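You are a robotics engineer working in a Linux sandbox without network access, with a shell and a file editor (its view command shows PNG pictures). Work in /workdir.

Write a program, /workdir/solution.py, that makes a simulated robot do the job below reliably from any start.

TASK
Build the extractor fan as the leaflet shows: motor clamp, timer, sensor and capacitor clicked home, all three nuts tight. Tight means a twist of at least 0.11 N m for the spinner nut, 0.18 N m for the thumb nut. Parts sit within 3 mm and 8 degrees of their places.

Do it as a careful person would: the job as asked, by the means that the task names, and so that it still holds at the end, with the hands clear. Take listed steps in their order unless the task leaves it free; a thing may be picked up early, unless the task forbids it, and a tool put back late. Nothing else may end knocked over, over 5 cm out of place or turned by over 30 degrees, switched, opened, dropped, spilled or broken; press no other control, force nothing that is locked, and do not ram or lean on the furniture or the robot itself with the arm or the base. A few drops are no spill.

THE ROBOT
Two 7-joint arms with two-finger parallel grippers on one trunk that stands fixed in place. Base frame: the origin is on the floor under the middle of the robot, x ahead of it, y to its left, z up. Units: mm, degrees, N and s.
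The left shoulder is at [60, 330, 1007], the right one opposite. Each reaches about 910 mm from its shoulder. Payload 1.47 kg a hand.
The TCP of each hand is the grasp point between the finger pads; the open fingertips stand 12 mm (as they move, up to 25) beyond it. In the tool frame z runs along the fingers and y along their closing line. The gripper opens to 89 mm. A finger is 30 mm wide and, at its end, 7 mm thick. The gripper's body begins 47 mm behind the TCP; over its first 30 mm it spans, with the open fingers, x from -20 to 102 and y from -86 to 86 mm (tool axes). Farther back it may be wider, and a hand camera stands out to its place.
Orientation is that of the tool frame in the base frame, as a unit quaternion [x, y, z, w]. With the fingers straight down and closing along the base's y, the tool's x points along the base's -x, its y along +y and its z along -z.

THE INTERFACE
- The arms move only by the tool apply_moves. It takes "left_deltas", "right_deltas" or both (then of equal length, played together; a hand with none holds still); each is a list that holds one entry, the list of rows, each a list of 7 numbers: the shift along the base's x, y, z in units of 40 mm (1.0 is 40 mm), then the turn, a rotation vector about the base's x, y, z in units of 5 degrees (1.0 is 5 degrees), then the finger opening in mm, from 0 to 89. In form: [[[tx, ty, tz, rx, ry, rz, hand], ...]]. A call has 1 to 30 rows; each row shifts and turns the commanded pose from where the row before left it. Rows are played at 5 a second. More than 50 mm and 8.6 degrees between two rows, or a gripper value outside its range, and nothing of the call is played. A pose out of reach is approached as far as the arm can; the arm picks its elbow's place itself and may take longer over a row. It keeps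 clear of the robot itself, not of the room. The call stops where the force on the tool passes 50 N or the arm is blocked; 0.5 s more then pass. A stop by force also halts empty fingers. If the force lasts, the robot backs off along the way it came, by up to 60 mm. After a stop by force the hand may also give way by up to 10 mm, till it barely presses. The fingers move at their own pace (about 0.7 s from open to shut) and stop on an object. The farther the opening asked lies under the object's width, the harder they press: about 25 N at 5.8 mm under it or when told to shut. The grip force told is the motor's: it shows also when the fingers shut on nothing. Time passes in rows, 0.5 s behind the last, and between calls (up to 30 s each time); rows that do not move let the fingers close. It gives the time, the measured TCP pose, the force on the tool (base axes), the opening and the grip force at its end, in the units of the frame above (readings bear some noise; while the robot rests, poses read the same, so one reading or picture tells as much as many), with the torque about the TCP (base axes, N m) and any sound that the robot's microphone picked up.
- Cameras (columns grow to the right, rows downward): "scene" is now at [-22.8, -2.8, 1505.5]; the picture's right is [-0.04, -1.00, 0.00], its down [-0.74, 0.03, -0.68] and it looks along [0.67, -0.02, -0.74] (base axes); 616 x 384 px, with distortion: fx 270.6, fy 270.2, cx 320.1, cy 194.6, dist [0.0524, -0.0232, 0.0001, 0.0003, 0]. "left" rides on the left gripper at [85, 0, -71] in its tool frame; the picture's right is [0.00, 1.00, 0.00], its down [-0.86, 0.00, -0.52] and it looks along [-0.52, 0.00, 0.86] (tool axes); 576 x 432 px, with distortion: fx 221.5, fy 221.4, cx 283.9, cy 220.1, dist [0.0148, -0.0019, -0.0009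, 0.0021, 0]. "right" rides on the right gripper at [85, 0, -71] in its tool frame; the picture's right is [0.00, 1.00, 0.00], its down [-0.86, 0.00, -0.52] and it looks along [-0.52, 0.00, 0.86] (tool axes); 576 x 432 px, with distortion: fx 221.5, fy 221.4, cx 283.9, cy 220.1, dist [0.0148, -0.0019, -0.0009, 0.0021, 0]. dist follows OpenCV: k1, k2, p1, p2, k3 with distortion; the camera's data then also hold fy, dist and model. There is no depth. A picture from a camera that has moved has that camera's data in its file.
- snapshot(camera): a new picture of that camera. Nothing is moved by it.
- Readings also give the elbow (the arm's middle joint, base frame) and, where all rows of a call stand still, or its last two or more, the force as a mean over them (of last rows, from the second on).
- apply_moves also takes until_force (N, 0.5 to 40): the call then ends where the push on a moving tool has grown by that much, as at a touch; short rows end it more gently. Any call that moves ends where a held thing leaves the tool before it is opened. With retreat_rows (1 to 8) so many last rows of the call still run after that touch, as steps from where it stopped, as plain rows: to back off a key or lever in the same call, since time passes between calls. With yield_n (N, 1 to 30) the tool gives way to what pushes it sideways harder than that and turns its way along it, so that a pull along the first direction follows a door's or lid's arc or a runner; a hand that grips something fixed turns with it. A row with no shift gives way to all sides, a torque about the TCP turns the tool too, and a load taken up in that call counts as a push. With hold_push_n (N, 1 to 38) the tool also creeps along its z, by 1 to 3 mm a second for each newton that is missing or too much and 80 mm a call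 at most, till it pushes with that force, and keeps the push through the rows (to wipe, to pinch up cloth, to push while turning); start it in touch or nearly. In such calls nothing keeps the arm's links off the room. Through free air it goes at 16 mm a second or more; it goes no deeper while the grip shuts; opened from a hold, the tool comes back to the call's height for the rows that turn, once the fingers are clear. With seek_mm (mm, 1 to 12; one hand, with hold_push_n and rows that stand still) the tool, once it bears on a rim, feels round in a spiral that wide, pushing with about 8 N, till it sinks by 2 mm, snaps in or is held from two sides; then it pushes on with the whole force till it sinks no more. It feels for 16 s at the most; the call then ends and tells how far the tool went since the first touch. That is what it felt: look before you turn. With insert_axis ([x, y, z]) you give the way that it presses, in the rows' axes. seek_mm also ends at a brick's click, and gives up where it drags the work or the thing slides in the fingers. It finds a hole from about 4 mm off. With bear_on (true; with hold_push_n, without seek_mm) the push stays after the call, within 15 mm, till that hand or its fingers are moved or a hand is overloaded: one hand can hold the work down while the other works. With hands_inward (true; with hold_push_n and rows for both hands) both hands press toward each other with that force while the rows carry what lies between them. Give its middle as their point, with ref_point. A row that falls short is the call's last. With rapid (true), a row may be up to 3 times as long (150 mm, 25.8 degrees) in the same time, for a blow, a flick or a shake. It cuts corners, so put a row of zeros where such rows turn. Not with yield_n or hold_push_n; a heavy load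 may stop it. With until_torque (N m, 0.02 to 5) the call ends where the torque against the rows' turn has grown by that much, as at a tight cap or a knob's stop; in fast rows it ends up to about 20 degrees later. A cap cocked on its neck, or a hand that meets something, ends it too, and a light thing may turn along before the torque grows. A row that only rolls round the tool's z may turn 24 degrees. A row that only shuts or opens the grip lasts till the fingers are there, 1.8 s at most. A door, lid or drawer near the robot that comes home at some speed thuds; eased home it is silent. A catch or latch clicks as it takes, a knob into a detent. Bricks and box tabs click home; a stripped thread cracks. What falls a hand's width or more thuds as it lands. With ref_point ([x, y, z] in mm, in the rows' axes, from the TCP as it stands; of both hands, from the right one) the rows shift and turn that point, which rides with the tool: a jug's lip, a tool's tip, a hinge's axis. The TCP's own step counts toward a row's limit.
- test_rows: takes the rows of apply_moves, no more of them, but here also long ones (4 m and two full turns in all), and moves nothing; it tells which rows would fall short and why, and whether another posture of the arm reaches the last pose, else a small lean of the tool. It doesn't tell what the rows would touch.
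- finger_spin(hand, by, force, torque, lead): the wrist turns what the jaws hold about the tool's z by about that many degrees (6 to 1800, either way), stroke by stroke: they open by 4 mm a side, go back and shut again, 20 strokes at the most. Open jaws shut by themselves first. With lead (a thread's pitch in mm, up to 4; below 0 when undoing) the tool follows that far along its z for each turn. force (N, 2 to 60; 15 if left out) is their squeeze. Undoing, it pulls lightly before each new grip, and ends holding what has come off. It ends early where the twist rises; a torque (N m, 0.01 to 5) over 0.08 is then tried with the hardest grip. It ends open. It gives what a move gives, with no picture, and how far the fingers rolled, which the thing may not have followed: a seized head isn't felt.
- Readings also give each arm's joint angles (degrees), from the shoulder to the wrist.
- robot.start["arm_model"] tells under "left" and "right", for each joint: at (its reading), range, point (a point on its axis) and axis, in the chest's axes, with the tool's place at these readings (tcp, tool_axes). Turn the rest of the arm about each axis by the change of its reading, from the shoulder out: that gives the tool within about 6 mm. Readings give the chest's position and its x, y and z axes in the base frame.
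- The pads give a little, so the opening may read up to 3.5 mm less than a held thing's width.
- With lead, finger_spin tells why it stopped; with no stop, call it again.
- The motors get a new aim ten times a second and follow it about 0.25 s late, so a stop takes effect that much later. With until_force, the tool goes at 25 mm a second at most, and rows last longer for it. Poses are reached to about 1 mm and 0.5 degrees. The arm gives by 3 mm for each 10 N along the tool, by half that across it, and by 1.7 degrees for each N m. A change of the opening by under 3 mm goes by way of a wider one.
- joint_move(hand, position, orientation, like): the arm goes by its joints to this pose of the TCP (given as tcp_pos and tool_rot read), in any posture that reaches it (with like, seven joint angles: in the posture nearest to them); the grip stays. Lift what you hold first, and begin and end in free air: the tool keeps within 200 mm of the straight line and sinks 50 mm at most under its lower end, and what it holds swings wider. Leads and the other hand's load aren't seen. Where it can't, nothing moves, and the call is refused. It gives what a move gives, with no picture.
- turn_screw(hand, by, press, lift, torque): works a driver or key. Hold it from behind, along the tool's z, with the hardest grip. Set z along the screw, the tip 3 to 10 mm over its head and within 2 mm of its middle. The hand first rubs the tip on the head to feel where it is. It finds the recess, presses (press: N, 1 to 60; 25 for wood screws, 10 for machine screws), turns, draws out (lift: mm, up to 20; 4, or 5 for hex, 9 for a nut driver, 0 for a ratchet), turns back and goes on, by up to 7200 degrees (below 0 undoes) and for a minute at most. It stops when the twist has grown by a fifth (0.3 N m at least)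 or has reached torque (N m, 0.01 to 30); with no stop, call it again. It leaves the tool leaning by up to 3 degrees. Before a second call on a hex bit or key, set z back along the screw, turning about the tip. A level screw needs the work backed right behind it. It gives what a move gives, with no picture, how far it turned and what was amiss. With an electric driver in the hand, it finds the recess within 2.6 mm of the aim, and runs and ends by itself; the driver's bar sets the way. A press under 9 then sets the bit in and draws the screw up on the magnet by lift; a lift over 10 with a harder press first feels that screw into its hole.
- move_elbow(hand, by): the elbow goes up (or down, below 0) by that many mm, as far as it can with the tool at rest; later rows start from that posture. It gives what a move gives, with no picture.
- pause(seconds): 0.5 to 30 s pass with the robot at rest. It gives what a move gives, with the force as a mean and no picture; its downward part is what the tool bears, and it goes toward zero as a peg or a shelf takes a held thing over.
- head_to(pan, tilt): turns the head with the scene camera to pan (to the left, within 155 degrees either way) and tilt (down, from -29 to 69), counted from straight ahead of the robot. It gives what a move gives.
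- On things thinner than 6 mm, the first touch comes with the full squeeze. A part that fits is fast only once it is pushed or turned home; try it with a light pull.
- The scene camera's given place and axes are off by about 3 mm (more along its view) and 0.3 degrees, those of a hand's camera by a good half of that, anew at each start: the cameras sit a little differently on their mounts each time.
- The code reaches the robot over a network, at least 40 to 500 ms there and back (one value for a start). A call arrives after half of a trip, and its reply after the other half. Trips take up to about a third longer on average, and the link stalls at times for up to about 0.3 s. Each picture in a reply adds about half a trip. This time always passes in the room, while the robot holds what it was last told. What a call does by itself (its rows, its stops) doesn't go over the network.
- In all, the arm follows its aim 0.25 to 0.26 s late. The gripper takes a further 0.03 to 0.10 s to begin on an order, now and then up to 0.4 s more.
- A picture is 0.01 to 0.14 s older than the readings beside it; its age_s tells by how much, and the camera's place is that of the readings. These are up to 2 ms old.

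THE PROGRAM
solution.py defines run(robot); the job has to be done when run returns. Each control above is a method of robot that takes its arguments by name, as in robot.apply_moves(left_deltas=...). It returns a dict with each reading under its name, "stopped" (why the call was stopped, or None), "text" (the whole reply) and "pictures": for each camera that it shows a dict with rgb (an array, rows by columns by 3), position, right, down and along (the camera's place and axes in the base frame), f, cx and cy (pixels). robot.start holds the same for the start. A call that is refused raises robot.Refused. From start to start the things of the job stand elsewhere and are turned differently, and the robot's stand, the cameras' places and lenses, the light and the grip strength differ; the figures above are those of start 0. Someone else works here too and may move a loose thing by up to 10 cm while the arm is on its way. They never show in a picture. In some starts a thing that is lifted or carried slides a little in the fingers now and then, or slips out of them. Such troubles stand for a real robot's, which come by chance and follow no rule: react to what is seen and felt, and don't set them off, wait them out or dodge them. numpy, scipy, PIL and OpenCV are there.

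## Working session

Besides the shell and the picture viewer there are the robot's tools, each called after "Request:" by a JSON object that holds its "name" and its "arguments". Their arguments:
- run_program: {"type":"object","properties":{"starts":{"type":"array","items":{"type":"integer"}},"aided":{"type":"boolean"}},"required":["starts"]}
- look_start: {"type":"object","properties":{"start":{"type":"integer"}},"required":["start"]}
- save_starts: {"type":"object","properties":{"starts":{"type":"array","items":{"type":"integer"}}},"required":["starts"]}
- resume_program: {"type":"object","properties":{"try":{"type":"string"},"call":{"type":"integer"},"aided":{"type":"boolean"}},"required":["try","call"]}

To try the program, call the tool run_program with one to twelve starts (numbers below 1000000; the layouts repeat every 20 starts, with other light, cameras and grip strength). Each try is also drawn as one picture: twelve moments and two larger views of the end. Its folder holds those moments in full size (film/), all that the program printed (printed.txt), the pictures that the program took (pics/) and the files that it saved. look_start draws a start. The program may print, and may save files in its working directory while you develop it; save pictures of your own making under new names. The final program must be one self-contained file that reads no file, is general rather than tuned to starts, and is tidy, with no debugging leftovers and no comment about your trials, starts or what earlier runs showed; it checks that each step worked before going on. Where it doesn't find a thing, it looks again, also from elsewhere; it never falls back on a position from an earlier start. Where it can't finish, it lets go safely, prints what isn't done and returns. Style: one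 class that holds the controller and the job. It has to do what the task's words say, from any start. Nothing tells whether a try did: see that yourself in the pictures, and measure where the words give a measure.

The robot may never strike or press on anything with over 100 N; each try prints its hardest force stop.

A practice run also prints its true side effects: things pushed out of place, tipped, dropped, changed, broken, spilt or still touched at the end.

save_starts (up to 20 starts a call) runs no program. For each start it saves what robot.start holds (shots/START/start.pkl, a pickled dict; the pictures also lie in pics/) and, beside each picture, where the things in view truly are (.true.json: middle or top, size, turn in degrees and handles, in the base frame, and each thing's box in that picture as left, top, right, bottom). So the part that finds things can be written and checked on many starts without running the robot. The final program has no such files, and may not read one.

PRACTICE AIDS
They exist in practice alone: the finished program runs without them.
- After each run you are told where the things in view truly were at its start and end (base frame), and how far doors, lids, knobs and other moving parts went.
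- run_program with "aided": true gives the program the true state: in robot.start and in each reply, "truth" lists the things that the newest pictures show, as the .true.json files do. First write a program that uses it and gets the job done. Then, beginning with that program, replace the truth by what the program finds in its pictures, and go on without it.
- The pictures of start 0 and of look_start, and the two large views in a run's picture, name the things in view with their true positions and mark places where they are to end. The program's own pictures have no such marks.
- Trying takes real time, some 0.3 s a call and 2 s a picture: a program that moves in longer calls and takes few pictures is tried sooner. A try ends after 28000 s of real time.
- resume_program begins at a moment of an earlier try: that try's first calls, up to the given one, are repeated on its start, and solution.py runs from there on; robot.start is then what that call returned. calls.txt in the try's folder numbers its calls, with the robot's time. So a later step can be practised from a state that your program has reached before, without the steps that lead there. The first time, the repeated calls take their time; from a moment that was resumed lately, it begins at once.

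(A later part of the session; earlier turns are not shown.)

```bash
cd /workdir/dev; cat src/4_builder.py | sed -n 420,860p
```

```text
            if plan and (not onward or self.plan_to_seat(name, plan.goal)):
                return plan
        return None

    def resting_places(self, name, hand, grasp, opening, attitude, stops=()):
        """Yields poses on empty places in which a hand, after some stops, can leave a part in an attitude."""
        kind = PARTS[name]
        rest = pose(-carried(attitude, middle_of(kind))) @ attitude
        rest = raised(rest, -lowest(kind.prisms, rest))
        start = self.loose.get(name, self.tool(hand))
        for spot in islice(self.free_spots(name, upright(start, TABLE_HEIGHT)), 40):
            obstacles, outward = self.obstacles(spot, name), spot @ pose(yaw=bearing(hand, spot[:3, 3]))
            goals = [outward @ pose(yaw=turn - heading(rest @ grasp)) @ rest for turn in range(60, 301, 20)]
            strain, goal = min(((self.strain(hand, goal @ grasp, opening, obstacles), goal) for goal in goals),
                               key=lambda pair: pair[0])
            if strain < 1.2 and self.can_visit(hand, [*stops, goal @ grasp]):
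                yield goal

    def righting_ways(self, name, start, rise=0, aside=0):
        """Plans to stand a fallen part up or lay it over, by a grasp that may be higher or off its middle."""
        kind, ways = PARTS[name], []
        obstacles, floor = self.obstacles(start, name), max(TABLE_HEIGHT, lowest(kind.prisms, start)) + rise
        for pinch, tip, lean in product(kind.pinches, (0, 90, -90), range(-30, 71, 10)):
            for direction in pinch.directions:
                attitude = pose(turn=(0, -tip, 0)) @ pose(yaw=-direction)
                grasp, slack = grasp_pose(pinch, direction, tip + lean), 0
                if (tilt(start @ grasp) < 108 or abs((start @ grasp)[2, 1]) > 0.6
                        or kind.radius > FLAT and (tip or not 0 <= lean <= 40)):
                    continue
                if kind.radius < FLAT:
                    grasp = cornered_grasp(kind, pinch, direction, tip + lean, aside,
                                           [(start, floor), (attitude, lowest(kind.prisms, attitude))])
                    x, _, z = carried(inv(grasp), middle_of(kind))
                    slack = max(abs(x) - 10, z + 6 - fingertip(pinch.width), 0)
                for hand in SHOULDERS if slack < 7 else ():
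                    cost = self.strain(hand, start @ grasp, pinch.width + 10, obstacles) + 10 * bool(tip) + slack / 3
                    cost += (180 - tilt(start @ grasp)) / 60 + abs(lean) / 90 + 5 * abs((start @ grasp)[2, 1])
                    ways.append((cost, Plan(name, hand, pinch, grasp, attitude)))
        return [plan for cost, plan in sorted(ways, key=lambda way: way[0])[:30] if np.isfinite(cost)]

    def plan_righting(self, name):
        """A move that stands a fallen part up on the table, or else lays it so that the next one can."""
        for rise, aside in ((0, 0), (8, 0), (0, 7), (0, -7), (16, 0)):
            for _, hand, pinch, grasp, attitude in self.righting_ways(name, self.loose[name], rise, aside):
                stops = [self.loose[name] @ grasp]
                if not self.can_visit(hand, stops):
                    continue
                for goal in self.resting_places(name, hand, grasp, pinch.width + 10, attitude, stops):
                    if tilt(goal) < 1 or any(tilt(way.goal) < 1 and abs((goal @ way.grasp)[2, 1]) < 0.1
                                             for way in self.righting_ways(name, pose((20, 0, 0)) @ goal)):
                        return Plan(name, hand, pinch, grasp, goal)
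        raise RuntimeError(f"no way was found to take up the fallen {name}")

    def in_reach(self, housing):
        """Whether a hand can stand upright over every seat that is still to be worked on."""
        tools = [housing @ tool_pose(np.add(kind.seat, (0, 0, kind.pinches[0].height + 60)), 0)
                 for name, kind in PARTS.items() if name not in self.done]
        return all(min(stretch(hand, tool) for hand in SHOULDERS) < FULL_STRETCH - 8 for tool in tools)

    def in_the_way(self, sweep):
        return [name for name, frame in self.loose.items() if name in PARTS and min(
            distances(prism, raised(frame, 3)[None, :3, 3])[0] for prism in sweep) < PARTS[name].radius + 8]

    def plan_slide(self):
        """The shortest slide that brings the housing within reach, and the floor that it sweeps."""
        start, least, best = self.loose[HOUSING], np.inf, None
        floor = [Prism(WHITE, box(216, 148), 0, 12)]
        for shift in sorted(product(range(-160, 161, 8), repeat=2), key=norm):
            if norm(shift) >= least:
                break
            goal = pose((*shift, 0)) @ start
            if self.in_reach(pose((*np.multiply(shift, 1 - 6 / max(6, norm(shift))), 0)) @ start) and self.in_reach(goal):
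                sweep = [prism for share in np.linspace(0, 1, 5)
                         for prism in placed(floor, pose((*np.multiply(shift, share), 0)) @ start)]
                cost = norm(shift) + 50 * len(self.in_the_way(sweep))
                if cost < least:
                    least, best = cost, (goal, sweep)
        if best is None:
            raise RuntimeError("the housing cannot be brought within reach")
        return best

    # ------------------------------------------------------------ handling

    def hover(self, hand, place, point, lift=0):
        """Brings `point` in the tool over a place in the housing, measures the housing, and gives the view."""
        for _ in range(4):
            self.survey([HOUSING])
            goal = self.loose[HOUSING] @ place
            self.travel(hand, goal @ inv(point))
            view = self.look(hand)
            self.review([view], HOUSING)
            if HOUSING in self.loose and not self.refine(HOUSING, [view], lift=lift):
                del self.loose[HOUSING]
            if HOUSING in self.loose and norm((self.loose[HOUSING] @ place - goal)[:2, 3]) < 8:
                return view
            if HOUSING in self.loose:
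                self.loose[HOUSING] = upright(self.loose[HOUSING], TABLE_HEIGHT)
        raise RuntimeError("the housing could not be measured")

    def find_level(self, hand):
        """Learns from the size at which the housing shows how high a hand's camera truly is."""
        housing = self.loose[HOUSING]
        self.hover(hand, pose(yaw=bearing(hand, housing[:3, 3]) + 180 - heading(housing)), FINGERS_DOWN, 3)
        self.level[hand] = TABLE_HEIGHT - self.loose[HOUSING][2, 3]
        self.loose[HOUSING] = upright(self.loose[HOUSING], TABLE_HEIGHT)

    def sight(self, plan):
        """Brings a hand over the thing that it is to take, and measures that thing anew."""
        name, hand, kind, before = plan.name, plan.hand, KINDS[plan.name], self.loose[plan.name]
        if hand not in self.level:
            self.find_level(hand)
        self.travel(hand, before @ plan.grasp)
        view = self.look(hand)
        self.review([view], name)
        if name not in self.loose or norm((self.loose[name] - before)[:2, 3]) > 20:
            raise RuntimeError(f"the {name} is not where it was")
        if not self.refine(name, [view]) and name not in self.fallen:
            del self.loose[name]
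            raise RuntimeError(f"the {name} could not be measured")
        if name not in self.fallen:
            turn = wrapped(heading(self.loose[name]) - heading(before), kind.period) * (kind.period != ROUND)
            self.loose[name] = pose(self.loose[name][:3, 3], heading(before) + turn)

    def take(self, plan):
        """Closes the fingers on a thing, and measures how it sits in them."""
        name, hand, kind = plan.name, plan.hand, KINDS[plan.name]
        self.sight(plan)
        goal, room = self.loose[name] @ plan.grasp, 10 if name in self.fallen else 18
        if np.isinf(self.strain(hand, raised(goal, 1), plan.pinch.width + room - 4, self.obstacles(self.loose[name], name))):
            raise RuntimeError(f"the {name} has to be taken another way")
        self.opening[hand] = min(89, round(plan.pinch.width + room))
        top = max(corners(prism)[:, 2].max() for prism in placed(kind.prisms, self.loose[name]))
        clear = top + 12 - carried(goal, hand_surface(round(plan.pinch.width)))[:, 2].min()
        self.move(hand, pose(clear * (np.array([0, 0, 1]) - goal[2, 1] * goal[:3, 1])) @ goal, 25)
        if self.move(hand, goal, 5, until_force=5) and self.tool(hand)[2, 3] > goal[2, 3] + 3:
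            raise RuntimeError(f"the fingers met something over the {name}")
        if abs(self.grip(hand, 0) - plan.pinch.width) > 3:
            self.grip(hand, plan.pinch.width + room)
            raise RuntimeError(f"the fingers did not close on the {name}")
        if name in self.fallen:
            del self.loose[name]
            self.held, self.in_hand = plan, inv(plan.grasp)
            return
        view, tool = self.look(hand), self.tool(hand)
        guess, frame = self.loose.pop(name), upright(tool, TABLE_HEIGHT)
        centred = upright(tool @ inv(plan.grasp), TABLE_HEIGHT)
        guess = pose(frame[:3, 1] * (frame[:3, 1] @ (centred - guess)[:3, 3])) @ guess
        if plan.pinch.directions != ANY:
            guess = pose(guess[:3, 3], heading(centred))
        spin = 3 if plan.pinch.directions == ANY and kind.period != ROUND else 0
        found, _ = self.measure([view], self.model(name), guess, (1.5, 0.15, 0, 0, 0, spin),
                                self.surroundings(guess[:3, 3], 100), pose(guess[:3, 3], heading(tool)), (3, 2, 1.5))
        self.held, self.in_hand = plan, inv(tool) @ found

    def check_hold(self, view):
        """Measures how far the load has slid along the fingers."""
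        tool = self.tool(self.held.hand)
        before, others = tool @ self.in_hand, self.surroundings(tool[:3, 3], 200)
        fits = [self.measure([view], KINDS[self.held.name].prisms, raised(before, -slide), (0, 0, 2, 0, 0, 0),
                             others, radii=(3, 2, 1.5)) for slide in (0, 2.5, 5, 7.5, 10, -2.5)]
        found, agreement = max(fits, key=lambda fit: fit[1] - 0.02 * norm((fit[0] - before)[:3, 3]))
        if agreement > 0.3 and norm((found - before)[:3, 3]) > 1.2:
            self.in_hand = inv(tool) @ found

    def let_go(self, hand):
        """Opens the fingers a little, and tells the pose that the load had."""
        plan, frame = self.held, self.tool(hand) @ self.in_hand
        self.held = self.in_hand = None
        self.grip(hand, plan.pinch.width + 10)
        return frame

    def set_down(self, goal):
        """Stands the load on an empty place of the table."""
        name, hand = self.held.name, self.held.hand
        self.travel(hand, goal @ inv(self.in_hand))
        view = self.look(hand)
        self.review([view])
        self.check_hold(view)
        spot = np.array([[*carried(goal, middle_of(PARTS[name]))[:2], TABLE_HEIGHT + 3]])
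        if any(distances(prism, spot)[0] < PARTS[name].radius + 5 for prism in self.surroundings(spot[0], 200)):
            raise RuntimeError(f"the place for the {name} is no longer empty")
        self.move(hand, raised(goal, 25) @ inv(self.in_hand), 25)
        if not self.lower(hand, 45, 3):
            raise RuntimeError(f"the {name} did not meet the table")
        self.loose[name] = self.let_go(hand)
        if abs((self.loose[name] - goal)[2, 3]) > 6:
            self.fallen.add(name)
        if name not in self.fallen:
            self.loose[name] = upright(self.loose[name], TABLE_HEIGHT)
        self.rise(hand)

    def relay(self, plan):
        self.take(plan)
        self.set_down(plan.goal)

    def retrieve(self, name):
        """Gets a fallen part to stand upright on the table, unless it turns out to sit in its seat."""
        kind = PARTS[name]
        for _ in range(6):
            self.seek(name)
            frame, seat = self.loose[name], raised(self.seat(name), kind.thread)
            turn = wrapped(heading(frame) - heading(seat), kind.period) * (kind.period != ROUND)
            if tilt(frame) < 6 and abs(turn) < 7 and norm((frame - seat)[:3, 3]) < 2.5:
                self.fitted[name] = inv(self.loose[HOUSING]) @ upright(self.loose.pop(name), seat[2, 3])
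            elif (tilt(frame) < 10 and frame[2, 3] < TABLE_HEIGHT + 3
                  and self.plan_relay(name, upright(frame, TABLE_HEIGHT), onward=False)):
                self.loose[name] = upright(frame, TABLE_HEIGHT)
            else:
                self.withdraw()
                self.relay(self.plan_righting(name))
                continue
            self.fallen.remove(name)
            return
        raise RuntimeError(f"the {name} could not be stood up")

    def bring_housing_near(self):
        """Slides the housing by a post till its seats are within reach."""
        goal, sweep = self.plan_slide()
        for name in self.in_the_way(sweep):
            plan = self.plan_relay(name, self.loose[name], sweep, False)
            if plan is None:
                raise RuntimeError(f"the {name} cannot be moved out of the housing's way")
            self.relay(plan)
        plan = self.plan(HOUSING, self.loose[HOUSING], goal, 360, TABLE_LEANS)
        if plan is None:
            raise RuntimeError("the housing cannot be taken hold of")
        self.take(plan)
        tool = self.tool(plan.hand)
        shift = (goal - tool @ self.in_hand)[:2, 3]
        self.play(plan.hand, self.line(plan.hand, tool, pose((*shift, 0)) @ tool, 4), until_force=15)
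        self.loose[HOUSING] = upright(self.let_go(plan.hand), TABLE_HEIGHT)
        self.hover(plan.hand, inv(self.loose[HOUSING]) @ self.tool(plan.hand), np.eye(4))

    def insert(self, plan):
        """Lowers the load into its seat, feeling round if it lands on the rim, and lets it go."""
        name, hand, kind = plan.name, plan.hand, PARTS[plan.name]
        seat = pose(kind.seat, kind.period * round(heading(inv(self.loose[HOUSING]) @ plan.goal) / kind.period))

        def goal(height):
            return raised(self.loose[HOUSING] @ seat, height)

        def height():
            return (self.tool(hand) @ self.in_hand - goal(0))[2, 3]

        def home():
            return self.snaps > snaps if kind.clicks else height() < (kind.thread + 3 if kind.thread else 2)

        self.check_hold(self.hover(hand, seat, self.in_hand))
        if np.isinf(self.strain(hand, goal(6) @ inv(self.in_hand), plan.pinch.width + 6, self.obstacles(goal(0)))):
            raise RuntimeError(f"the {name} has to be put in another way")
        self.move(hand, self.above(hand, goal(0) @ inv(self.in_hand)))
        self.move(hand, goal(kind.entry + 10) @ inv(self.in_hand), 5, until_force=4)
        snaps = self.snaps
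        for x, y in FEELING:
            view = self.look(hand)
            self.refine(HOUSING, [view], 2)
            self.check_hold(view)
            offset = pose(pose(yaw=heading(self.tool(hand)))[:3, :3] @ (x, y, 0))
            self.settle(hand, offset @ goal(max(kind.entry + 2.5, height() - 8)), self.in_hand)
            self.lower(hand, height() + 3, 3.5, 2)
            if kind.thread and height() < 1.5:
                flip = turned_over(kind, 180)
                self.held, self.in_hand = plan._replace(grasp=flip @ plan.grasp, goal=plan.goal @ flip), self.in_hand @ flip
                self.fallen.add(name)
                raise RuntimeError(f"the {name} slides over its thread, so it is the wrong way up")
            for force in (8, 14, 22):
                if not home() and height() < kind.entry - 1.5:
                    self.lower(hand, height() - kind.thread + 1 + 0.4 * force, force, 1.5)
            if home():
                self.let_go(hand)
                self.fitted[name] = raised(seat, kind.thread)
                return
            self.move(hand, raised(self.tool(hand), max(5, kind.entry + 9 - height())), 5)
        raise RuntimeError(f"the {name} does not go into its seat")

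    def screw(self, name):
        """Turns a nut down its thread till it is tight."""
        kind, seat = PARTS[name], self.seat(name)
        hand = min(SHOULDERS, key=lambda hand: stretch(hand, seat @ grasp_pose(kind.pinches[0], 0, 0)))
        grasp = grasp_pose(kind.pinches[0], bearing(hand, seat[:3, 3]) + 180 - heading(seat), 0)

        def goal(height):
            return raised(self.seat(name), height) @ grasp

        if hand not in self.level:
            self.find_level(hand)
        self.hover(hand, pose(kind.seat), inv(grasp))
        height = self.fitted[name][2, 3] - kind.seat[2]
        self.opening[hand] = round(kind.pinches[0].width + 14)
        self.move(hand, goal(height + 22), 15)
        self.refine(HOUSING, [self.look(hand)], 2)
        self.move(hand, goal(height + 9), 5, until_force=5)
        self.settle(hand, goal(height + 2), np.eye(4))
        self.lower(hand, self.tool(hand)[2, 3] - goal(height)[2, 3], 5)
        for _ in range(7):
            self.command("finger_spin", hand=hand, by=1000, force=15, torque=kind.torque, lead=1.0)
            height = max(0, self.tool(hand)[2, 3] - goal(0)[2, 3])
            self.fitted[name] = pose(np.add(kind.seat, (0, 0, height)))
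            if "torque asked for" in str(self.readings["stopped"]):
                if height < kind.thread / 2:
                    self.fitted[name] = pose(kind.seat)
                    return
                self.command("finger_spin", hand=hand, by=-300, force=40, lead=-1.0)
            self.move(hand, goal(height), 5)
        raise RuntimeError(f"the {name} did not come tight")

    def press(self, spots, opening):
        """Pushes a fingertip down on a part, at the handiest of the spots on it that can be reached."""
        housing = self.loose[HOUSING]
        obstacles = boxed(self.surroundings(housing[:3, 3], 300, HOUSING) + placed(KINDS[HOUSING].prisms, housing))
        fingers = [tool_pose((0, side * (opening + 7) / 2 * (opening > 0), fingertip(opening)), yaw)
                   for side in (1, -1) for yaw in (0, 180)]
        ways = [min((self.strain(hand, housing @ spot @ finger, opening, obstacles), hand, number)
                    for hand in SHOULDERS for number, finger in enumerate(fingers)) + (spot,) for spot in spots]
        for _, hand, number, spot in [way for way in ways if np.isfinite(way[0])]:
            def goal(height):
                return raised(self.loose[HOUSING] @ spot @ fingers[number], height)

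            if hand not in self.level:
                self.find_level(hand)
            self.hover(hand, spot @ fingers[number], np.eye(4))
            self.opening[hand], snaps = opening, self.snaps
            self.move(hand, goal(48), 15)
            self.refine(HOUSING, [self.look(hand)], 2)
            self.move(hand, goal(22), 5, until_force=4)
            self.settle(hand, goal(14), np.eye(4))
            self.lower(hand, self.tool(hand)[2, 3] - goal(-5)[2, 3], 4, 2)
            reached = self.tool(hand)[2, 3] < goal(3)[2, 3]
            for force in (10, 20):
                if reached and self.snaps == snaps:
                    self.lower(hand, 2 + 0.4 * force, force, 1.5)
            self.move(hand, raised(self.tool(hand), 25), 5)
            self.rise(hand)
            if reached or self.snaps > snaps:
                return

    def relatch(self):
        """Pushes the clicked parts home again for as long as a catch is known to have let go."""
        names, pushes = [name for name in self.fitted if PARTS[name].clicks], []
        for name in names:
            top = max(prism.high for prism in PARTS[name].prisms)
            if name != "motor clamp":
                pushes.append(([self.fitted[name] @ pose((0, 0, top), yaw) for yaw in (0, 90)], 0))
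            elif "duct ring" not in self.fitted:
                turn = wrapped(heading(self.fitted.get("impeller", np.eye(4))), 60)
                pushes += [([pose(PARTS[name].seat, turn + gap) @ pose((radius, 0, top)) for radius in (41.5, 40, 43)], 50)
                           for gap in (150, 330, 150)]
        for spots, opening in pushes:
            if self.snaps - self.pops < len(names):
                self.press(spots, opening)
        if self.snaps - self.pops < len(names):
            raise RuntimeError("a catch has let go and was not heard to take again")

    def confirm(self, name, hand):
        """Looks from above whether a part sits in its seat; a click has told that already."""
        view, kind = self.hover(hand, inv(self.loose[HOUSING]) @ self.tool(hand), np.eye(4)), PARTS[name]
        guess = self.loose[HOUSING] @ self.fitted.pop(name)
        found, agreement = self.measure([view], kind.prisms, guess, (1, 1, 0.5, 0, 0, 3 * (kind.period != ROUND)),
                                        self.surroundings(guess[:3, 3], 100))
        if not kind.clicks and (agreement < 0.35 or norm((found - guess)[:3, 3]) > 3):
            self.loose[name] = guess
            self.fallen.add(name)
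            raise RuntimeError(f"the {name} is not seen in its seat")
        self.fitted[name] = inv(self.loose[HOUSING]) @ guess @ pose(yaw=heading(inv(guess) @ found))

    # ------------------------------------------------------------ the job

    def fit(self, name):
        """Does one step of the leaflet."""
        self.survey([LEAFLET, HOUSING])
        for part in sorted(self.fallen):
            self.retrieve(part)
        self.survey([name] * (name not in self.fitted))
        if not self.in_reach(self.loose[HOUSING]):
            self.bring_housing_near()
        if name not in self.fitted:
            plan = self.plan_to_seat(name, self.loose[name])
            if plan is None:
                plan = self.plan_relay(name, self.loose[name])
                if plan is None:
                    self.fallen.add(name)
                    raise RuntimeError(f"no way was found to take the {name} to its seat")
                self.relay(plan)
                plan = self.plan_to_seat(name, self.loose[name])
                if plan is None:
                    raise RuntimeError(f"the {name} has to be moved once more")
            self.take(plan)
            self.insert(plan)
            self.confirm(name, plan.hand)
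        if PARTS[name].torque and name not in self.tight:
            self.screw(name)
            self.tight.add(name)
        self.relatch()

    def recover(self, attempt):
        """Frees the hands after a mishap: a load is left on an empty place, each time another."""
        if self.held and self.held.name == HOUSING:
            self.loose[HOUSING] = upright(self.let_go(self.held.hand), TABLE_HEIGHT)
        for hand in sorted(self.away):
            (self.park if hand in self.cramped else self.rise)(hand)
        if self.held:
            name, hand, pinch, grasp, goal = self.held
            self.survey([HOUSING])
            places = list(islice(self.resting_places(name, hand, grasp, pinch.width + 10, goal), attempt + 1))
            if not places:
                raise RuntimeError(f"there is no place to leave the {name}")
            self.set_down(places[-1])

    def persist(self, step, name=None):
        """Tries a step again and again, and tells whether it was done."""
        for attempt in range(8):
            try:
                self.recover(attempt)
                step()
                return True
            except (RuntimeError, LookupError, ValueError, self.robot.Refused) as mishap:
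                print(mishap)
                if attempt in (2, 5) and name and name not in self.fitted and not self.held:
                    self.fallen.add(name)
        return False

    def build(self):
        for name in PARTS:
            if not self.persist(lambda: self.fit(name), name):
                break
            self.done.append(name)
        self.persist(self.withdraw)
        left = [name for name in PARTS if name not in self.done]
        print("Not done: " + ", ".join(left) if left else "The fan is built.")


def run(robot):
    FanBuilder(robot).build()
```

```bash
cd /workdir/dev; cat src/1_geometry.py src/2_models.py
```

```text
"""Builds the extractor fan from the parts on the table, in the leaflet's order.

Every thing is modelled by a few prisms. The models are found in the pictures by colour and
shape, measured on their edges, and used to plan grasps that are in reach and clear of the
rest. Poses are 4 x 4 matrices; units are mm, degrees, N and N m.
"""
from collections import namedtuple
from functools import lru_cache
from itertools import islice, product
from types import SimpleNamespace

import cv2
import numpy as np
from numpy.linalg import inv, norm
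from scipy.spatial.transform import Rotation


# ---------------------------------------------------------------- poses and shapes

def pose(position=(0, 0, 0), yaw=0, turn=None):
    """A pose from a position and either a yaw or a rotation vector."""
    matrix = np.eye(4)
    vector = np.array([0, 0, yaw] if turn is None else turn, float)
    matrix[:3, :3] = Rotation.from_rotvec(vector, degrees=True).as_matrix()
    matrix[:3, 3] = position
    return matrix


def carried(frame, points):
    return points @ frame[:3, :3].T + frame[:3, 3]


def raised(frame, height):
    return pose((0, 0, height)) @ frame


def turn_between(start, goal):
    return Rotation.from_matrix(goal[:3, :3] @ start[:3, :3].T).as_rotvec(degrees=True)


def wrapped(angle, period=360):
    return (angle + period / 2) % period - period / 2


def heading(frame):
    """The yaw of a frame, told by its y axis, which for a tool is the closing line."""
    return np.degrees(np.arctan2(-frame[0, 1], frame[1, 1]))


def upright(frame, height):
    """The frame stood level at a height."""
    return pose((*frame[:2, 3], height), heading(frame))


def tilt(frame):
    """How far a frame's z axis leans from straight up."""
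    return np.degrees(np.arccos(np.clip(frame[2, 2], -1, 1)))


def box(length, width, x=0, y=0):
    return np.array([[-1, -1], [1, -1], [1, 1], [-1, 1]]) * [length / 2, width / 2] + [x, y]


def disc(diameter, x=0, y=0):
    return np.array([x, y, diameter / 2])


# A prism from z = low to high in the frame `at`; outline and hole are discs or convex polygons.
Prism = namedtuple("Prism", "colour outline low high hole at", defaults=(None, np.eye(4)))


def placed(prisms, frame):
    return [prism._replace(at=frame @ prism.at) for prism in prisms]


def corners(prism):
    shape = prism.outline if prism.outline.ndim == 2 else box(*[2 * prism.outline[2]] * 2, *prism.outline[:2])
    return carried(prism.at, np.array([(x, y, z) for x, y in shape for z in (prism.low, prism.high)]))


def boxed(prisms):
    """Each prism with the lowest and highest corner of a roomy box round it."""
    return [(prism, corners(prism).min(0) - 25, corners(prism).max(0) + 25) for prism in prisms]


def side_normals(polygon):
    sides = np.diff(polygon, axis=0, append=polygon[:1])
    return sides[:, ::-1] * (1, -1) / np.hypot(*sides.T)[:, None]


def outside(shape, points):
    """How far points lie outside a flat shape (below zero: inside)."""
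    if shape.ndim == 1:
        return np.hypot(points[:, 0] - shape[0], points[:, 1] - shape[1]) - shape[2]
    normals = side_normals(shape)
    return (points[:, :2] @ normals.T - (shape * normals).sum(1)).max(1)


def distances(prism, points):
    local = carried(inv(prism.at), points)
    aside = outside(prism.outline, local)
    if prism.hole is not None:
        aside = np.maximum(aside, -outside(prism.hole, local))
    beyond = np.maximum(local[:, 2] - prism.high, prism.low - local[:, 2])
    return np.hypot(np.maximum(aside, 0), np.maximum(beyond, 0))


def crossing(shape, eye, rays):
    """Where rays enter and leave the endless column over a flat shape."""
    if shape.ndim == 1:
        start = eye[:2] - shape[:2]
        a, b = rays[:, 0] ** 2 + rays[:, 1] ** 2 + 1e-12, rays[:, :2] @ start
        square = b * b - a * (start @ start - shape[2] ** 2)
        root = np.sqrt(np.maximum(square, 0))
        return np.where(square > 0, (-b - root) / a, np.inf), (root - b) / a
    normals = side_normals(shape)
    pace = normals @ rays[:, :2].T + 1e-12
    steps = ((shape - eye[:2]) * normals).sum(1)[:, None] / pace
    return np.where(pace < 0, steps, -np.inf).max(0), np.where(pace > 0, steps, np.inf).min(0)


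def cast(prisms, eye, rays):
    """For each ray: the depth of its first hit, the prism hit (or -1), and if on an end face."""
    depth, index = np.full(len(rays), np.inf), np.full(len(rays), -1)
    on_end = np.zeros(len(rays), bool)
    for number, prism in enumerate(prisms):
        start, ways = (eye - prism.at[:3, 3]) @ prism.at[:3, :3], rays @ prism.at[:3, :3]
        ends = (np.array([[prism.low], [prism.high]]) - start[2]) / (ways[:, 2] + 1e-12)
        enter, leave = crossing(prism.outline, start, ways)
        enter, leave = np.maximum(enter, ends.min(0)), np.minimum(leave, ends.max(0))
        if prism.hole is not None:
            gap_start, gap_end = crossing(prism.hole, start, ways)
            enter = np.where((enter >= gap_start) & (enter < gap_end), gap_end, enter)
        hit = (enter < leave) & (enter > 0) & (enter < depth)
        depth[hit], index[hit], on_end[hit] = enter[hit], number, (enter == ends.min(0))[hit]
    return depth, index, on_end


def along(start, end, spacing):
    """Points spread over a line, each with the line's direction."""
    start, end = np.array(start, float), np.array(end, float)
    count = max(1, int(norm(end - start) / spacing))
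    points = start + (end - start) * (np.arange(count)[:, None] + 0.5) / count
    return np.hstack([points, 0 * points + (end - start) / norm(end - start)])


def contour(prism, eye, spacing):
    """Points on all edges of a prism, and on its silhouette for that eye, with their directions."""
    lines, levels = [], (prism.low, prism.high)
    for shape in (prism.outline, prism.hole):
        if shape is None:
            continue
        if shape.ndim == 2:
            uprights = shape
            for (start, end), z in product(zip(shape, np.roll(shape, -1, 0)), levels):
                lines.append(along((*start, z), (*end, z), spacing))
        else:
            angles = np.linspace(0, 2 * np.pi, max(12, int(2 * np.pi * shape[2] / spacing)), False)
            ring = np.c_[np.cos(angles), np.sin(angles), 0 * angles]
            lines += [np.c_[ring * shape[2] + (*shape[:2], z), np.cross((0, 0, 1), ring)] for z in levels]
            x, y = carried(inv(prism.at), eye)[:2] - shape[:2]
            angles = np.arctan2(y, x) + np.array([1, -1]) * np.arccos(min(1, shape[2] / np.hypot(x, y)))
            uprights = shape[:2] + shape[2] * np.c_[np.cos(angles), np.sin(angles)]
        lines += [along((*foot, prism.low), (*foot, prism.high), spacing) for foot in uprights]
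    lines = np.vstack(lines)
    return np.c_[carried(prism.at, lines[:, :3]), lines[:, 3:] @ prism.at[:3, :3].T]


def lowest(prisms, frame):
    """The height of the lowest point of prisms in a pose."""
    return min(contour(prism, np.full(3, 1e4), 3)[:, 2].min() for prism in placed(prisms, frame))


# ---------------------------------------------------------------- the fan and its parts

TABLE = np.array([78.0, 98, 84])
WHITE, PALE, GREY, BLACK = (150, 148, 142), (115, 115, 115), (82, 84, 84), (40, 41, 41)
IRON, STEEL, BRASS, COPPER = (59, 60, 58), (111, 110, 105), (107, 87, 30), (115, 68, 34)
BLUE, GREEN, ORANGE, BORE = (54, 85, 139), (50, 109, 68), (171, 98, 38), (40, 20, 5)
FAN_X, SOCKET_X, SOCKET_Y, POST = -34, 74, 46, 50.91


def housing_prisms():
    prisms = [Prism(WHITE, box(216, 148), 0, 14, box(210, 142)),
              Prism(WHITE, box(214, 146), 0, 6, disc(100, FAN_X)),
              Prism(WHITE, box(47, 47, FAN_X), 6, 18, box(42, 42, FAN_X)),
              Prism(BLACK, disc(29, SOCKET_X), 6, 18, disc(23, SOCKET_X))]
    prisms += [Prism(WHITE, box(*size, FAN_X), 0, 6) for size in ((104, 8), (8, 104), (56, 56))]
    prisms += [Prism(WHITE, box(5, 10, 58.5), 6, 18, at=pose((FAN_X, 0, 0), yaw)) for yaw in range(0, 360, 90)]
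    for colour, side in ((GREEN, 1), (BLUE, -1)):
        socket, post = (SOCKET_X, side * SOCKET_Y), (FAN_X + side * POST, side * POST)
        prisms += [Prism(colour, box(41, 33, *socket), 6, 18, box(35, 27, *socket)),
                   Prism(WHITE, disc(14, *post), 6, 76), Prism(STEEL, disc(6, *post), 76, 94)]
    return prisms


def impeller_prisms():
    blade = np.array([[12, -5.6], [43.5, -13], [43.5, 13], [12, 5.6]])
    pitch = pose(turn=(19.4, 0, 0))
    return [Prism(ORANGE, disc(30), 0, 21.7), Prism(BORE, disc(6.3), 0.1, 21.8)] + [
        Prism(ORANGE, blade, -1, 1, at=pose((0, 0, 5.5), yaw) @ pitch) for yaw in range(0, 360, 60)]


def grille_prisms():
    prisms = [Prism(WHITE, disc(117), 0, 5.5, disc(100.5)), Prism(WHITE, disc(30), 0, 21),
              Prism(WHITE, box(4, 104), 0, 5)]
    prisms += [Prism(WHITE, box(2 * np.sqrt(52 ** 2 - y * y), 3, 0, y), 0.5, 4.5) for y in range(-40, 41, 10)]
    for ear in (POST, -POST):
        prisms += [Prism(WHITE, disc(24, ear, ear), 0, 5.5, disc(7.8, ear, ear)),
                   Prism(WHITE, box(14, 15.7, np.sign(ear) * 59), 0, 5.5, at=pose(yaw=45))]
    return prisms


# A way to pinch a thing: the closing line's directions in its frame, the width met, the height
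# of the fingertips, the pinched point, and that point's offset along the closing line.
Pinch = namedtuple("Pinch", "directions width height point offset", defaults=((0, 0), 0))
# period: the turn after which the thing looks the same; seat: its place in the housing;
# entry: how far over the seat it has to be lined up; thread: how far over it a nut comes to rest.
Kind = namedtuple("Kind", "prisms radius period pinches seat entry clicks thread torque",
                  defaults=((), None, 0, False, 0, 0))
ROUND = 15  # the period of a round thing
FLAT = 40   # parts of a greater radius land flat, and are too wide to be turned over
ANY, SQUARE = range(0, 360, ROUND), range(0, 360, 90)
MODULE_PINCHES = [Pinch((0, 180), 26, 19), Pinch((90, 270), 34, 19)]
HOUSING, LEAFLET = "fan housing", "leaflet"

PARTS = {
    "motor": Kind([Prism(IRON, box(39.2, 39.2), 0.4, 21.6), Prism(COPPER, disc(24.5), 22, 27.5),
                   Prism(STEEL, disc(5.8), 28, 59.6)],
                  29, 90, [Pinch(SQUARE, 40, 13)], (FAN_X, 0, 6), 12),
    "motor clamp": Kind([Prism(BLACK, box(55, 55), 0, 26, box(49, 49)), Prism(BLACK, box(50, 50), 24, 26, disc(26))],
                        39, 90, [Pinch(SQUARE, 54.5, 8)], (FAN_X, 0, 6), 12, True),
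    "timer": Kind([Prism(GREEN, box(32.8, 24.8), 0.6, 35.4)],
                  22, 180, MODULE_PINCHES, (SOCKET_X, SOCKET_Y, 6), 12, True),
    "sensor": Kind([Prism(BLUE, box(32.8, 24.8), 0.6, 35.4)],
                   22, 180, MODULE_PINCHES, (SOCKET_X, -SOCKET_Y, 6), 12, True),
    "capacitor": Kind([Prism(BLACK, disc(21.8), 0.4, 39.5), Prism(WHITE, disc(18.5), 30, 40)],
                      11, ROUND, [Pinch(ANY, 22, 20)], (SOCKET_X, 0, 6), 12, True),
    "impeller": Kind(impeller_prisms(), 45, 60, [Pinch(ANY, 30, 14)], (FAN_X, 0, 34), 32),
    "spinner nut": Kind([Prism(BLACK, disc(25.8), 0.5, 15.5)],
                        13, ROUND, [Pinch(ANY, 25.5, 3)], (FAN_X, 0, 56), 10, False, 6, 0.15),
    "duct ring": Kind([Prism(GREY, disc(108), 0, 69.8, disc(100.5)), Prism(PALE, disc(108), 69.8, 70, disc(100.5))],
                      54, ROUND, [Pinch(ANY, 5.5, 50, offset=offset) for offset in (50.85, -50.85)],
                      (FAN_X, 0, 6), 12),
    "grille": Kind(grille_prisms(), 84, 180, [Pinch(ANY, 29.7, 7)], (FAN_X, 0, 76), 18),
    **{name: Kind([Prism(BRASS, disc(26), 1, 15.5), Prism(BORE, disc(6), 0.9, 15.6)],
                  13, ROUND, [Pinch(ANY, 26, 3)], (FAN_X + post, post, 81), 13, False, 6, 0.23)
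       for name, post in (("first thumb nut", POST), ("second thumb nut", -POST))},
}
# What tells the ends of a plain part apart: the face's height and way out, and the half length
# of a stripe along its middle that is lighter (1) or darker (-1) than the rest.
MARKS = {"timer": (35.4, 1, 11, 1), "sensor": (35.4, 1, 11, 1), "spinner nut": (0.5, -1, 1.5, -1)}
KINDS = {
    HOUSING: Kind(housing_prisms(), 131, 360,
                  [Pinch(ANY, 14, 48, (FAN_X + post, post)) for post in (POST, -POST)]),
    LEAFLET: Kind([Prism(WHITE, np.array([[-96, 0], [97, 0], [38, 265]]), -210, 210,
                         at=pose(turn=(90, 0, 0)))], 231, 120),
    **PARTS,
}


# ---------------------------------------------------------------- the arms and hands

SHOULDERS = {"left": np.array([60.0, 330, 1007]), "right": np.array([60.0, -330, 1007])}
FINGERS_DOWN = pose(turn=(0, 180, 0))
CAMERA_MOUNT = np.array([[0, -0.8559, -0.5172, 85], [1, 0, 0, 0], [0, -0.5172, 0.8559, -71], [0, 0, 0, 1]])
WRIST_BACK, WRIST_ASIDE, FULL_STRETCH = 247, 76, 640
STEEP = 128  # the tilt under which a tool counts as leaning steeply


def tool_pose(position, yaw, lean=0):
    """Fingers down, closing along y turned by yaw, and leaning towards the camera's side."""
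    return pose(position, yaw) @ pose(turn=(0, lean, 0)) @ FINGERS_DOWN


def fingertip(opening):
    """How far the fingertips stand beyond the TCP."""
    return np.sqrt(55 ** 2 - (opening / 2 - 9) ** 2) - 30


def bearing(hand, position):
    x, y = position[:2] - SHOULDERS[hand][:2]
    return np.degrees(np.arctan2(y, x))


def roll(hand, tool):
    """The tool's yaw against the arm: the last joint is in the middle of its range at 180."""
    return (heading(tool) - bearing(hand, tool[:3, 3])) % 360


def stretch(hand, tool):
    """The distance from the shoulder to the wrist joint."""
    way = SHOULDERS[hand] - carried(tool, np.array([0, 0, -WRIST_BACK]))
    x, y, z = way @ tool[:3, :3]
    return np.hypot(np.hypot(x, y) - WRIST_ASIDE, z)


def finger_blocks(opening):
    """The lowest and highest corners of blocks that enclose the fingers and their links."""
    steps = ((15.5, 0, 7.5, 37, 0), (15.5, 0, 11.5, 45, 17), (22.5, 0, 20, 60, 34), (22.5, 10, 41, 68, 47))
    half, tip = opening / 2, fingertip(opening)
    return [((-x, side * (half + inner), tip - back), (x, side * (half + outer), tip - front))
            for side in (1, -1) for x, inner, outer, back, front in steps]


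BODY_BLOCKS = [((-20, -65, -77), (20, 65, -47)), ((-38, -65, -140), (38, 65, -72)),
               ((20, -32, -110), (105, 32, -47)), ((-55, -55, -300), (55, 55, -140))]


@lru_cache(None)
def hand_surface(opening):
    """Points spread over the hand, in the tool frame."""
    points = []
    for blocks, spacing in ((finger_blocks(opening), 8), (BODY_BLOCKS[:3], 12), (BODY_BLOCKS[3:], 30)):
        for low, high in blocks:
            axes = [np.linspace(a, b, int(abs(b - a) / spacing) + 2) for a, b in zip(low, high)]
            grid = np.array(list(product(*axes)))
            points.append(grid[(np.isclose(grid, low) | np.isclose(grid, high)).any(1)])
    return np.vstack(points)


def pad_edges(opening):
    """The sharp edges of the fingers, as points, directions and ways out of the finger."""
    edges = (((-14.41, 0.05, -5.7), (-14.41, 0.05, -31.7), (0, -1, 0)),
             ((10.4, 0.05, -1.69), (-10.4, 0.05, -1.69), (0, -1, 0)),
             ((15.95, 6.93, -4.85), (15.95, 6.93, -16.85), (0, 1, 0)),
             ((15.95, 3.2, -2.85), (15.95, 5.6, -2.85), (0, 0, 1)),
             ((8.01, 13.84, -21), (8.01, 13.84, -33), (0, 1, 0)))
    lines = []
    for start, end, out in edges:
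        line = along(start, end, min(1.6, norm(np.subtract(end, start)) / 5))
        line[:, :3] += (0, opening / 2, fingertip(opening))
        lines.append(np.c_[line, np.tile(out, (len(line), 1))])
    lines = np.vstack(lines)
    return np.vstack([lines, lines * np.tile((1, -1, 1), 3)])


def middle_of(kind):
    return np.array([0, 0, kind.prisms[0].high / 2])


def turned_over(kind, angle):
    """A part's pose after it is tipped about its middle, in its own frame."""
    return pose(middle_of(kind), turn=(0, angle, 0)) @ pose(-middle_of(kind))


def cornered_grasp(kind, pinch, direction, lean, aside, rests):
    """The tool at or beside a part's middle, drawn back off the floor of each (pose, floor height) of rest."""
    grasp = tool_pose(middle_of(kind), direction, lean) @ pose((aside, 0, 10 - fingertip(pinch.width)))
    points = np.vstack([hand_surface(round(pinch.width + room)) for room in (0, 10)])
    for rest, floor in rests:
        lack = floor + 2 - carried(rest @ grasp, points)[:, 2].min()
        grasp = inv(rest) @ raised(rest @ grasp, max(0, lack))
    return grasp


def grasp_pose(pinch, direction, lean):
    """The tool in the thing's frame; the lowest corner of the fingertips keeps its height."""
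    lift = 8 * np.cos(np.radians(lean)) + 15 * np.sin(np.radians(abs(lean)))
    middle = pose((*pinch.point, pinch.height + lift), direction) @ tool_pose((0, pinch.offset, 0), 0, lean)
    return middle @ pose((0, 0, 8 - fingertip(pinch.width)))
```

```bash
cd /workdir; ls -d */ | head -50; ls tries 2>/dev/null | tail -15; cat dev/st.sh dev/rl.sh dev/lg.sh
```

```text
__pycache__/
dev/
pics/
runs/
shots/
start0/
#!/bin/bash
for r in /workdir/runs/$1*; do f=$r/log.txt; echo "${r##*_start}: snap$(grep -o "'heard': '[^']*'" $f | grep -o snap | wc -l) pop$(grep -o "'heard': '[^']*'" $f | grep -o pop | wc -l) press$(grep -c '>press' $f) tight$(grep -c 'torque asked' $f) other[$(grep -o "'heard': '[^']*'" $f | grep -v "'snap'\|'pop'" | cut -d"'" -f4 | sort | uniq -c | tr -s ' ' | tr '\n' ' ')] feel$(grep -c LOW $f) Fmax$(grep -o 'F\[[^]]*\]' $f | tr -d 'F[],' | awk '{m=sqrt($1*$1+$2*$2+$3*$3); if(m>M)M=m} END{printf "%.0f",M}') $(grep -c 'out of reach' $f)short $(grep ^END $f | sed 's/.*real/real/')"; done
#!/bin/bash
for r in /workdir/runs/$1*; do echo "== ${r##*/}"; grep -E "DROP|INSPECT|<plan_righting|^!fit|out of reach|Traceback|<confirm" $r/log.txt | sed -E 's/^ *//; s/\.00//g; s/(\.[0-9])[0-9]/\1/g; s/ cpu.*//; s/<plan_righting Plan/P/; s/RuntimeError//; s/<confirm.*/ok/; s/^\.[0-9]+ apply t[0-9]+ //; s/F\[.* q\[/q[/; s/hand out of reach, approached as far as the arm can//' | cut -c1-${2:-170}; done
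#!/bin/bash
# lg.sh run from to  : log between patterns, shortened
awk "/$2/{f=1} f{print} f&&/$3/{if(n++>=0&&!/$2/)exit}" /workdir/runs/$1*/log.txt | grep -v 'look v.*bias' | sed 's/^ *//; s/, /,/g; s/apply //' | cut -c1-${4:-200}
```

```bash
cd /workdir; ls runs | tail -12; for s in 100 101 103 104; do echo == $s; grep -n -A14 '>screw spinner' runs/022_start$s/log.txt | grep -v 'look v' | cut -c1-330; done
```

```text
021_start72
021_start73
022_start100
022_start101
022_start102
022_start103
022_start104
022_start105
022_start106
022_start107
022_start108
022_start109
== 100
316: >screw spinner nut
317-    .170 apply t352 l n23 p[400.3, 679.7, 1019.7] F[-0.9, 0.1, 0.8] M-0.02 o88.8 q[-15, 2, -32, 106, 1, 72, -2] 
318-   .171 apply t358 r n18 p[679.0, -109.4, 882.2] F[0.6, -0.5, -0.1] M-0.02 o88.5 q[13, 42, 11, 71, -8, 67, 4] 
320-   measure fan housing [0.31, 0.89, 0.0] [0.0, 0.0, 0.03] 0.83
321-  .173 apply t361 r n4 p[681.9, -110.6, 852.6] F[0.0, -0.6, 0.3] M0.0 o39.8 
323-  measure fan housing [0.15, 0.07, 0.0] [0.0, 0.0, -0.01] 0.81
324-  .175 apply t363 r n4 p[680.9, -111.8, 837.5] F[-0.1, -0.4, 0.4] M0.0 o39.8 
325-   .176 apply t364 r n2 p[681.0, -110.6, 834.6] F[0.8, 0.6, 0.3] M-0.02 o39.8 
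326-  settled [-0.04, 0.06, -3.57] [0.36, -0.12, -0.35]
327-  .177 apply t366 r n2 p[680.7, -109.3, 829.4] F[-0.4, 0.5, -0.5] M-0.02 o39.8 
328-  .178 finge t426 r n0 p[681.6, -110.9, 828.2] F[-0.1, 0.2, -0.3] M0.01 o38.7 q[27, 47, -12, 72, 9, 63, 96] {'heard': 'pop', 'fingers rolled': 1000.0, 'strokes': 7}
329-  .179 apply t430 r n14 p[681.9, -111.5, 828.2] F[-0.6, -0.4, 0.1] M-0.03 o39.5 q[14, 46, 7, 74, -6, 61, 2] 
330-  .180 finge t491 r n0 p[680.2, -110.6, 826.5] F[-1.2, -0.3, -0.3] M0.01 o39.2 q[27, 46, -12, 74, 10, 61, 95] {'fingers rolled': 1000.0, 'strokes': 7}
== 101
346: >screw spinner nut
347-   .182 apply t385 r n2 p[616.0, -151.3, 883.2] F[0.6, -1.2, 0.1] M0.02 o88.6 
349-   measure fan housing [0.04, -0.15, 0.0] [0.0, 0.0, 0.06] 0.86
350-  .184 apply t388 r n4 p[616.1, -152.2, 851.9] F[-0.2, 0.4, 0.2] M0.0 o40.1 
352-  measure fan housing [0.13, -0.25, 0.0] [0.0, 0.0, 0.01] 0.82
353-  .186 apply t390 r n4 p[613.9, -152.9, 837.8] F[0.2, 0.8, -0.3] M-0.03 o40.1 
354-   .187 apply t392 r n2 p[615.3, -153.0, 834.7] F[-0.3, 0.0, 0.0] M0.01 o40.1 
355-  settled [-0.28, 0.24, -3.51] [-0.13, -0.33, -0.25]
356-  .188 apply t393 r n2 p[614.6, -152.8, 830.1] F[-0.8, 0.6, 0.8] M0.02 o40.1 
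357-  .189 finge t454 r n0 p[615.3, -153.1, 827.1] F[-0.3, -0.4, 0.9] M0.0 o25.5 q[24, 31, -8, 99, 5, 51, 53] {'stopped': 'it has come off its thread and is still held', 'heard': 'pop', 'fingers rolled': 957.0, 'strokes': 7}
358-  .190 apply t456 r n9 p[614.6, -152.8, 827.2] F[0.0, -0.8, -0.5] M-0.02 o39.5 q[16, 30, 2, 100, -2, 50, 2] 
359-  .191 finge t518 r n0 p[614.6, -152.8, 825.2] F[0.1, 1.4, 0.3] M-0.03 o38.4 q[30, 32, -14, 98, 9, 52, 95] {'fingers rolled': 1000.0, 'strokes': 7}
360-  .192 apply t521 r n14 p[614.3, -152.9, 824.9] F[0.8, 0.5, -0.9] M-0.01 o39.6 q[14, 30, 5, 100, -3, 49, 2] 
== 103
416: >screw spinner nut
417-   .225 apply t503 r n2 p[628.0, -177.3, 882.7] F[0.3, 0.2, 0.5] M0.01 o88.6 
419-   measure fan housing [-0.02, -0.12, 0.0] [0.0, 0.0, -0.01] 0.85
420-  .227 apply t506 r n4 p[628.3, -176.2, 850.7] F[0.4, -0.1, 0.3] M-0.01 o39.6 
422-  measure fan housing [0.0, 0.07, 0.0] [0.0, 0.0, -0.01] 0.80
423-  .229 apply t508 r n4 p[627.4, -177.1, 837.9] F[0.2, -0.2, 0.3] M-0.01 o39.6 
424-   .230 apply t509 r n2 p[628.1, -176.3, 835.0] F[-0.6, -0.5, 0.3] M-0.02 o39.6 
425-  settled [-0.09, -0.31, -4.2] [0.28, -0.13, -0.17]
426-  .231 apply t511 r n3 p[627.7, -176.2, 828.9] F[0.8, -0.2, 0.4] M0.0 o39.6 
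427-  .232 finge t571 r n0 p[628.2, -176.2, 826.7] F[0.4, 0.2, 0.1] M-0.03 o38.3 q[24, 32, -11, 97, 8, 51, 95] {'fingers rolled': 1000.0, 'strokes': 7}
428-  .233 apply t575 r n14 p[628.8, -175.3, 827.1] F[-0.4, 0.3, 0.5] M0.03 o39.3 q[10, 32, 7, 97, -5, 51, 3] 
429-  .234 finge t635 r n0 p[627.8, -176.7, 824.7] F[0.0, 0.1, 0.0] M-0.02 o38.8 q[25, 32, -12, 98, 9, 51, 95] {'fingers rolled': 1000.0, 'strokes': 7}
430-  .235 apply t639 r n14 p[627.7, -177.0, 824.9] F[0.0, 0.5, 0.6] M0.02 o38.8 q[10, 32, 6, 98, -4, 51, 3] 
== 104
410: >screw spinner nut
411-   .235 apply t440 l n2 p[610.4, 0.1, 883.4] F[0.4, -0.3, 0.1] M-0.03 o89.0 
413-   measure fan housing [0.1, -0.3, 0.0] [0.0, 0.0, 0.0] 0.81
414-  .237 apply t442 l n4 p[609.9, 1.4, 849.2] F[-0.4, -0.1, -0.9] M0.01 o39.7 
416-  measure fan housing [-0.01, 0.04, -0.0] [0.0, 0.0, -0.07] 0.80
417-  .239 apply t444 l n4 p[610.5, 0.2, 839.2] F[0.6, -0.5, 0.4] M0.0 o39.7 
418-   .240 apply t445 l n2 p[609.8, -0.1, 835.4] F[0.0, 0.8, 0.2] M-0.04 o39.7 
419-   .241 apply t446 l n2 p[610.5, 0.9, 832.8] F[-1.0, 0.7, 0.0] M0.01 o39.7 
420-  settled [-0.39, -0.35, -1.92] [-0.4, 0.17, -0.03]
421-  .242 apply t447 l n2 p[610.3, 0.2, 830.0] F[-0.1, -0.5, 0.5] M0.02 o39.7 
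422-  .243 finge t454 l n0 p[609.8, -0.3, 829.3] F[-0.8, -0.2, 0.1] M0.01 o25.1 q[2, 50, 43, 79, -35, 65, -161] {'stopped': 'it has come off its thread and is still held', 'heard': 'pop', 'fingers rolled': 180.0, 'strokes': 2}
423-  .244 apply t459 l n24 p[609.6, -0.2, 828.4] F[0.5, -0.2, 0.9] M0.02 o39.6 q[25, 42, 9, 80, -6, 58, 4] 
424-  .245 finge t520 l n0 p[609.7, 0.6, 825.8] F[0.1, 0.3, -0.2] M-0.02 o38.3 q[13, 45, 25, 79, -20, 61, -89] {'fingers rolled': 1000.0, 'strokes': 7}
```

```bash
cd /workdir; for r in runs/01[4-9]* runs/02[02]*; do f=$r/log.txt; [ -f $f ] || continue; echo "${r##*/}: $(awk '/>screw spinner/{f=1} />screw first/{f=0} f&&/ finge /{printf "%s%s ", $4, (/pop/?"POP":"-") (/torque asked/?"T":"")}' $f) | other pops: $(grep pop $f | grep -v finge | wc -l)"; done; sed -n 1,12p runs/022_start104/calls.txt; grep -n finger_spin runs/022_start104/calls.txt | head
```

```text
016_start45: rPOP r- r- r-T  | other pops: 0
016_start46: r- rPOP r-T  | other pops: 0
016_start47: r- r- r-T  | other pops: 0
016_start48: r- r- r-T  | other pops: 0
016_start49: rPOP r- r-T  | other pops: 0
016_start50: r- r- r-T  | other pops: 0
016_start51: rPOP r- r-T  | other pops: 0
016_start52: r- rPOP r-T  | other pops: 0
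016_start53: r- r- r-T  | other pops: 0
016_start54:  | other pops: 0
017_start60:  | other pops: 0
017_start61:  | other pops: 0
017_start62:  | other pops: 0
017_start66:  | other pops: 0
017_start68:  | other pops: 0
017_start69:  | other pops: 0
017_start72:  | other pops: 0
017_start73:  | other pops: 0
018_start61:  | other pops: 0
018_start62:  | other pops: 0
018_start69:  | other pops: 0
018_start72:  | other pops: 0
018_start73:  | other pops: 0
020_start61:  | other pops: 0
020_start62:  | other pops: 0
020_start66:  | other pops: 0
020_start69:  | other pops: 0
020_start72:  | other pops: 0
020_start73:  | other pops: 0
022_start100: rPOP r- r-T  | other pops: 0
022_start101: rPOP r- r-T  | other pops: 0
022_start102: r- rPOP r-T  | other pops: 0
022_start103: r- r- r-T  | other pops: 0
022_start104: lPOP l- l-T  | other pops: 0
022_start105: rPOP r- r-T  | other pops: 0
022_start106: rPOP r- r- r-T  | other pops: 0
022_start107: r- r- r-T  | other pops: 0
022_start108: r- r- r-T  | other pops: 0
022_start109: r- r- r-T  | other pops: 0
1 6.6 s apply_moves
2 8.9 s joint_move
3 15.5 s apply_moves
4 16.6 s head_to
5 16.6 s snapshot
6 19.8 s apply_moves
7 19.9 s snapshot
8 23.1 s apply_moves
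9 26.3 s apply_moves
10 26.3 s snapshot
11 53.0 s apply_moves
12 53.0 s snapshot
243:243 453.5 s finger_spin
245:245 519.6 s finger_spin
247:247 592.2 s finger_spin
325:325 771.9 s finger_spin
327:327 836.0 s finger_spin
329:329 855.2 s finger_spin
361:361 964.7 s finger_spin
363:363 1029.0 s finger_spin
365:365 1056.6 s finger_spin
```

```bash
cd /workdir; cp solution.py dev/solution_022.py; cat > solution.py <<'E'
import numpy as np
from scipy.spatial.transform import Rotation as Ro
FORCE=5; H='right'
def show(tag,R):
    print(tag,'t%.0f'%R['t'],R[H+'_tcp_pos'],R[H+'_force'],R[H+'_moment'],R[H+'_opening'],R[H+'_gripper_force'],round(R[H+'_joint angles'][6],1),{k:v for k,v in R.items() if k in('stopped','heard','fingers rolled','strokes') and v})
def run(robot):
    R=robot.start; show('start',R); p0=np.array(R[H+'_tcp_pos']); r0=Ro.from_quat(R[H+'_tool_rot']); j0=R[H+'_joint angles'][6]
    def back(R):
        d=p0-R[H+'_tcp_pos']; d[2]=0; v=(r0*Ro.from_quat(R[H+'_tool_rot']).inv()).as_rotvec(degrees=True); n=int(np.linalg.norm(v)/8)+1
        return robot.apply_moves(**{H+'_deltas':[[[*(d/n/40),*(v/n/5),40]]*n+[[0]*6+[40]]]})
    for i in range(5):
        R=robot.finger_spin(hand=H,by=1000,force=FORCE,torque=0.15,lead=1.0); show('spin',R)
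        if i==0: print(R['text'])
        if 'torque asked' in str(R['stopped']): print(R['text']); break
        R=back(R)
    R=back(R)
    R=robot.apply_moves(**{H+'_deltas':[[[0]*7]*4]}); show('grip',R)
    for i in range(7):
        R=robot.apply_moves(**{H+'_deltas':[[[0,0,0,0,0,-0.3,0]]+[[0]*7]*3]}); show('turn',R)
        if abs(R[H+'_moment'][2])>0.2: break
E
```

```text
(no output)
```

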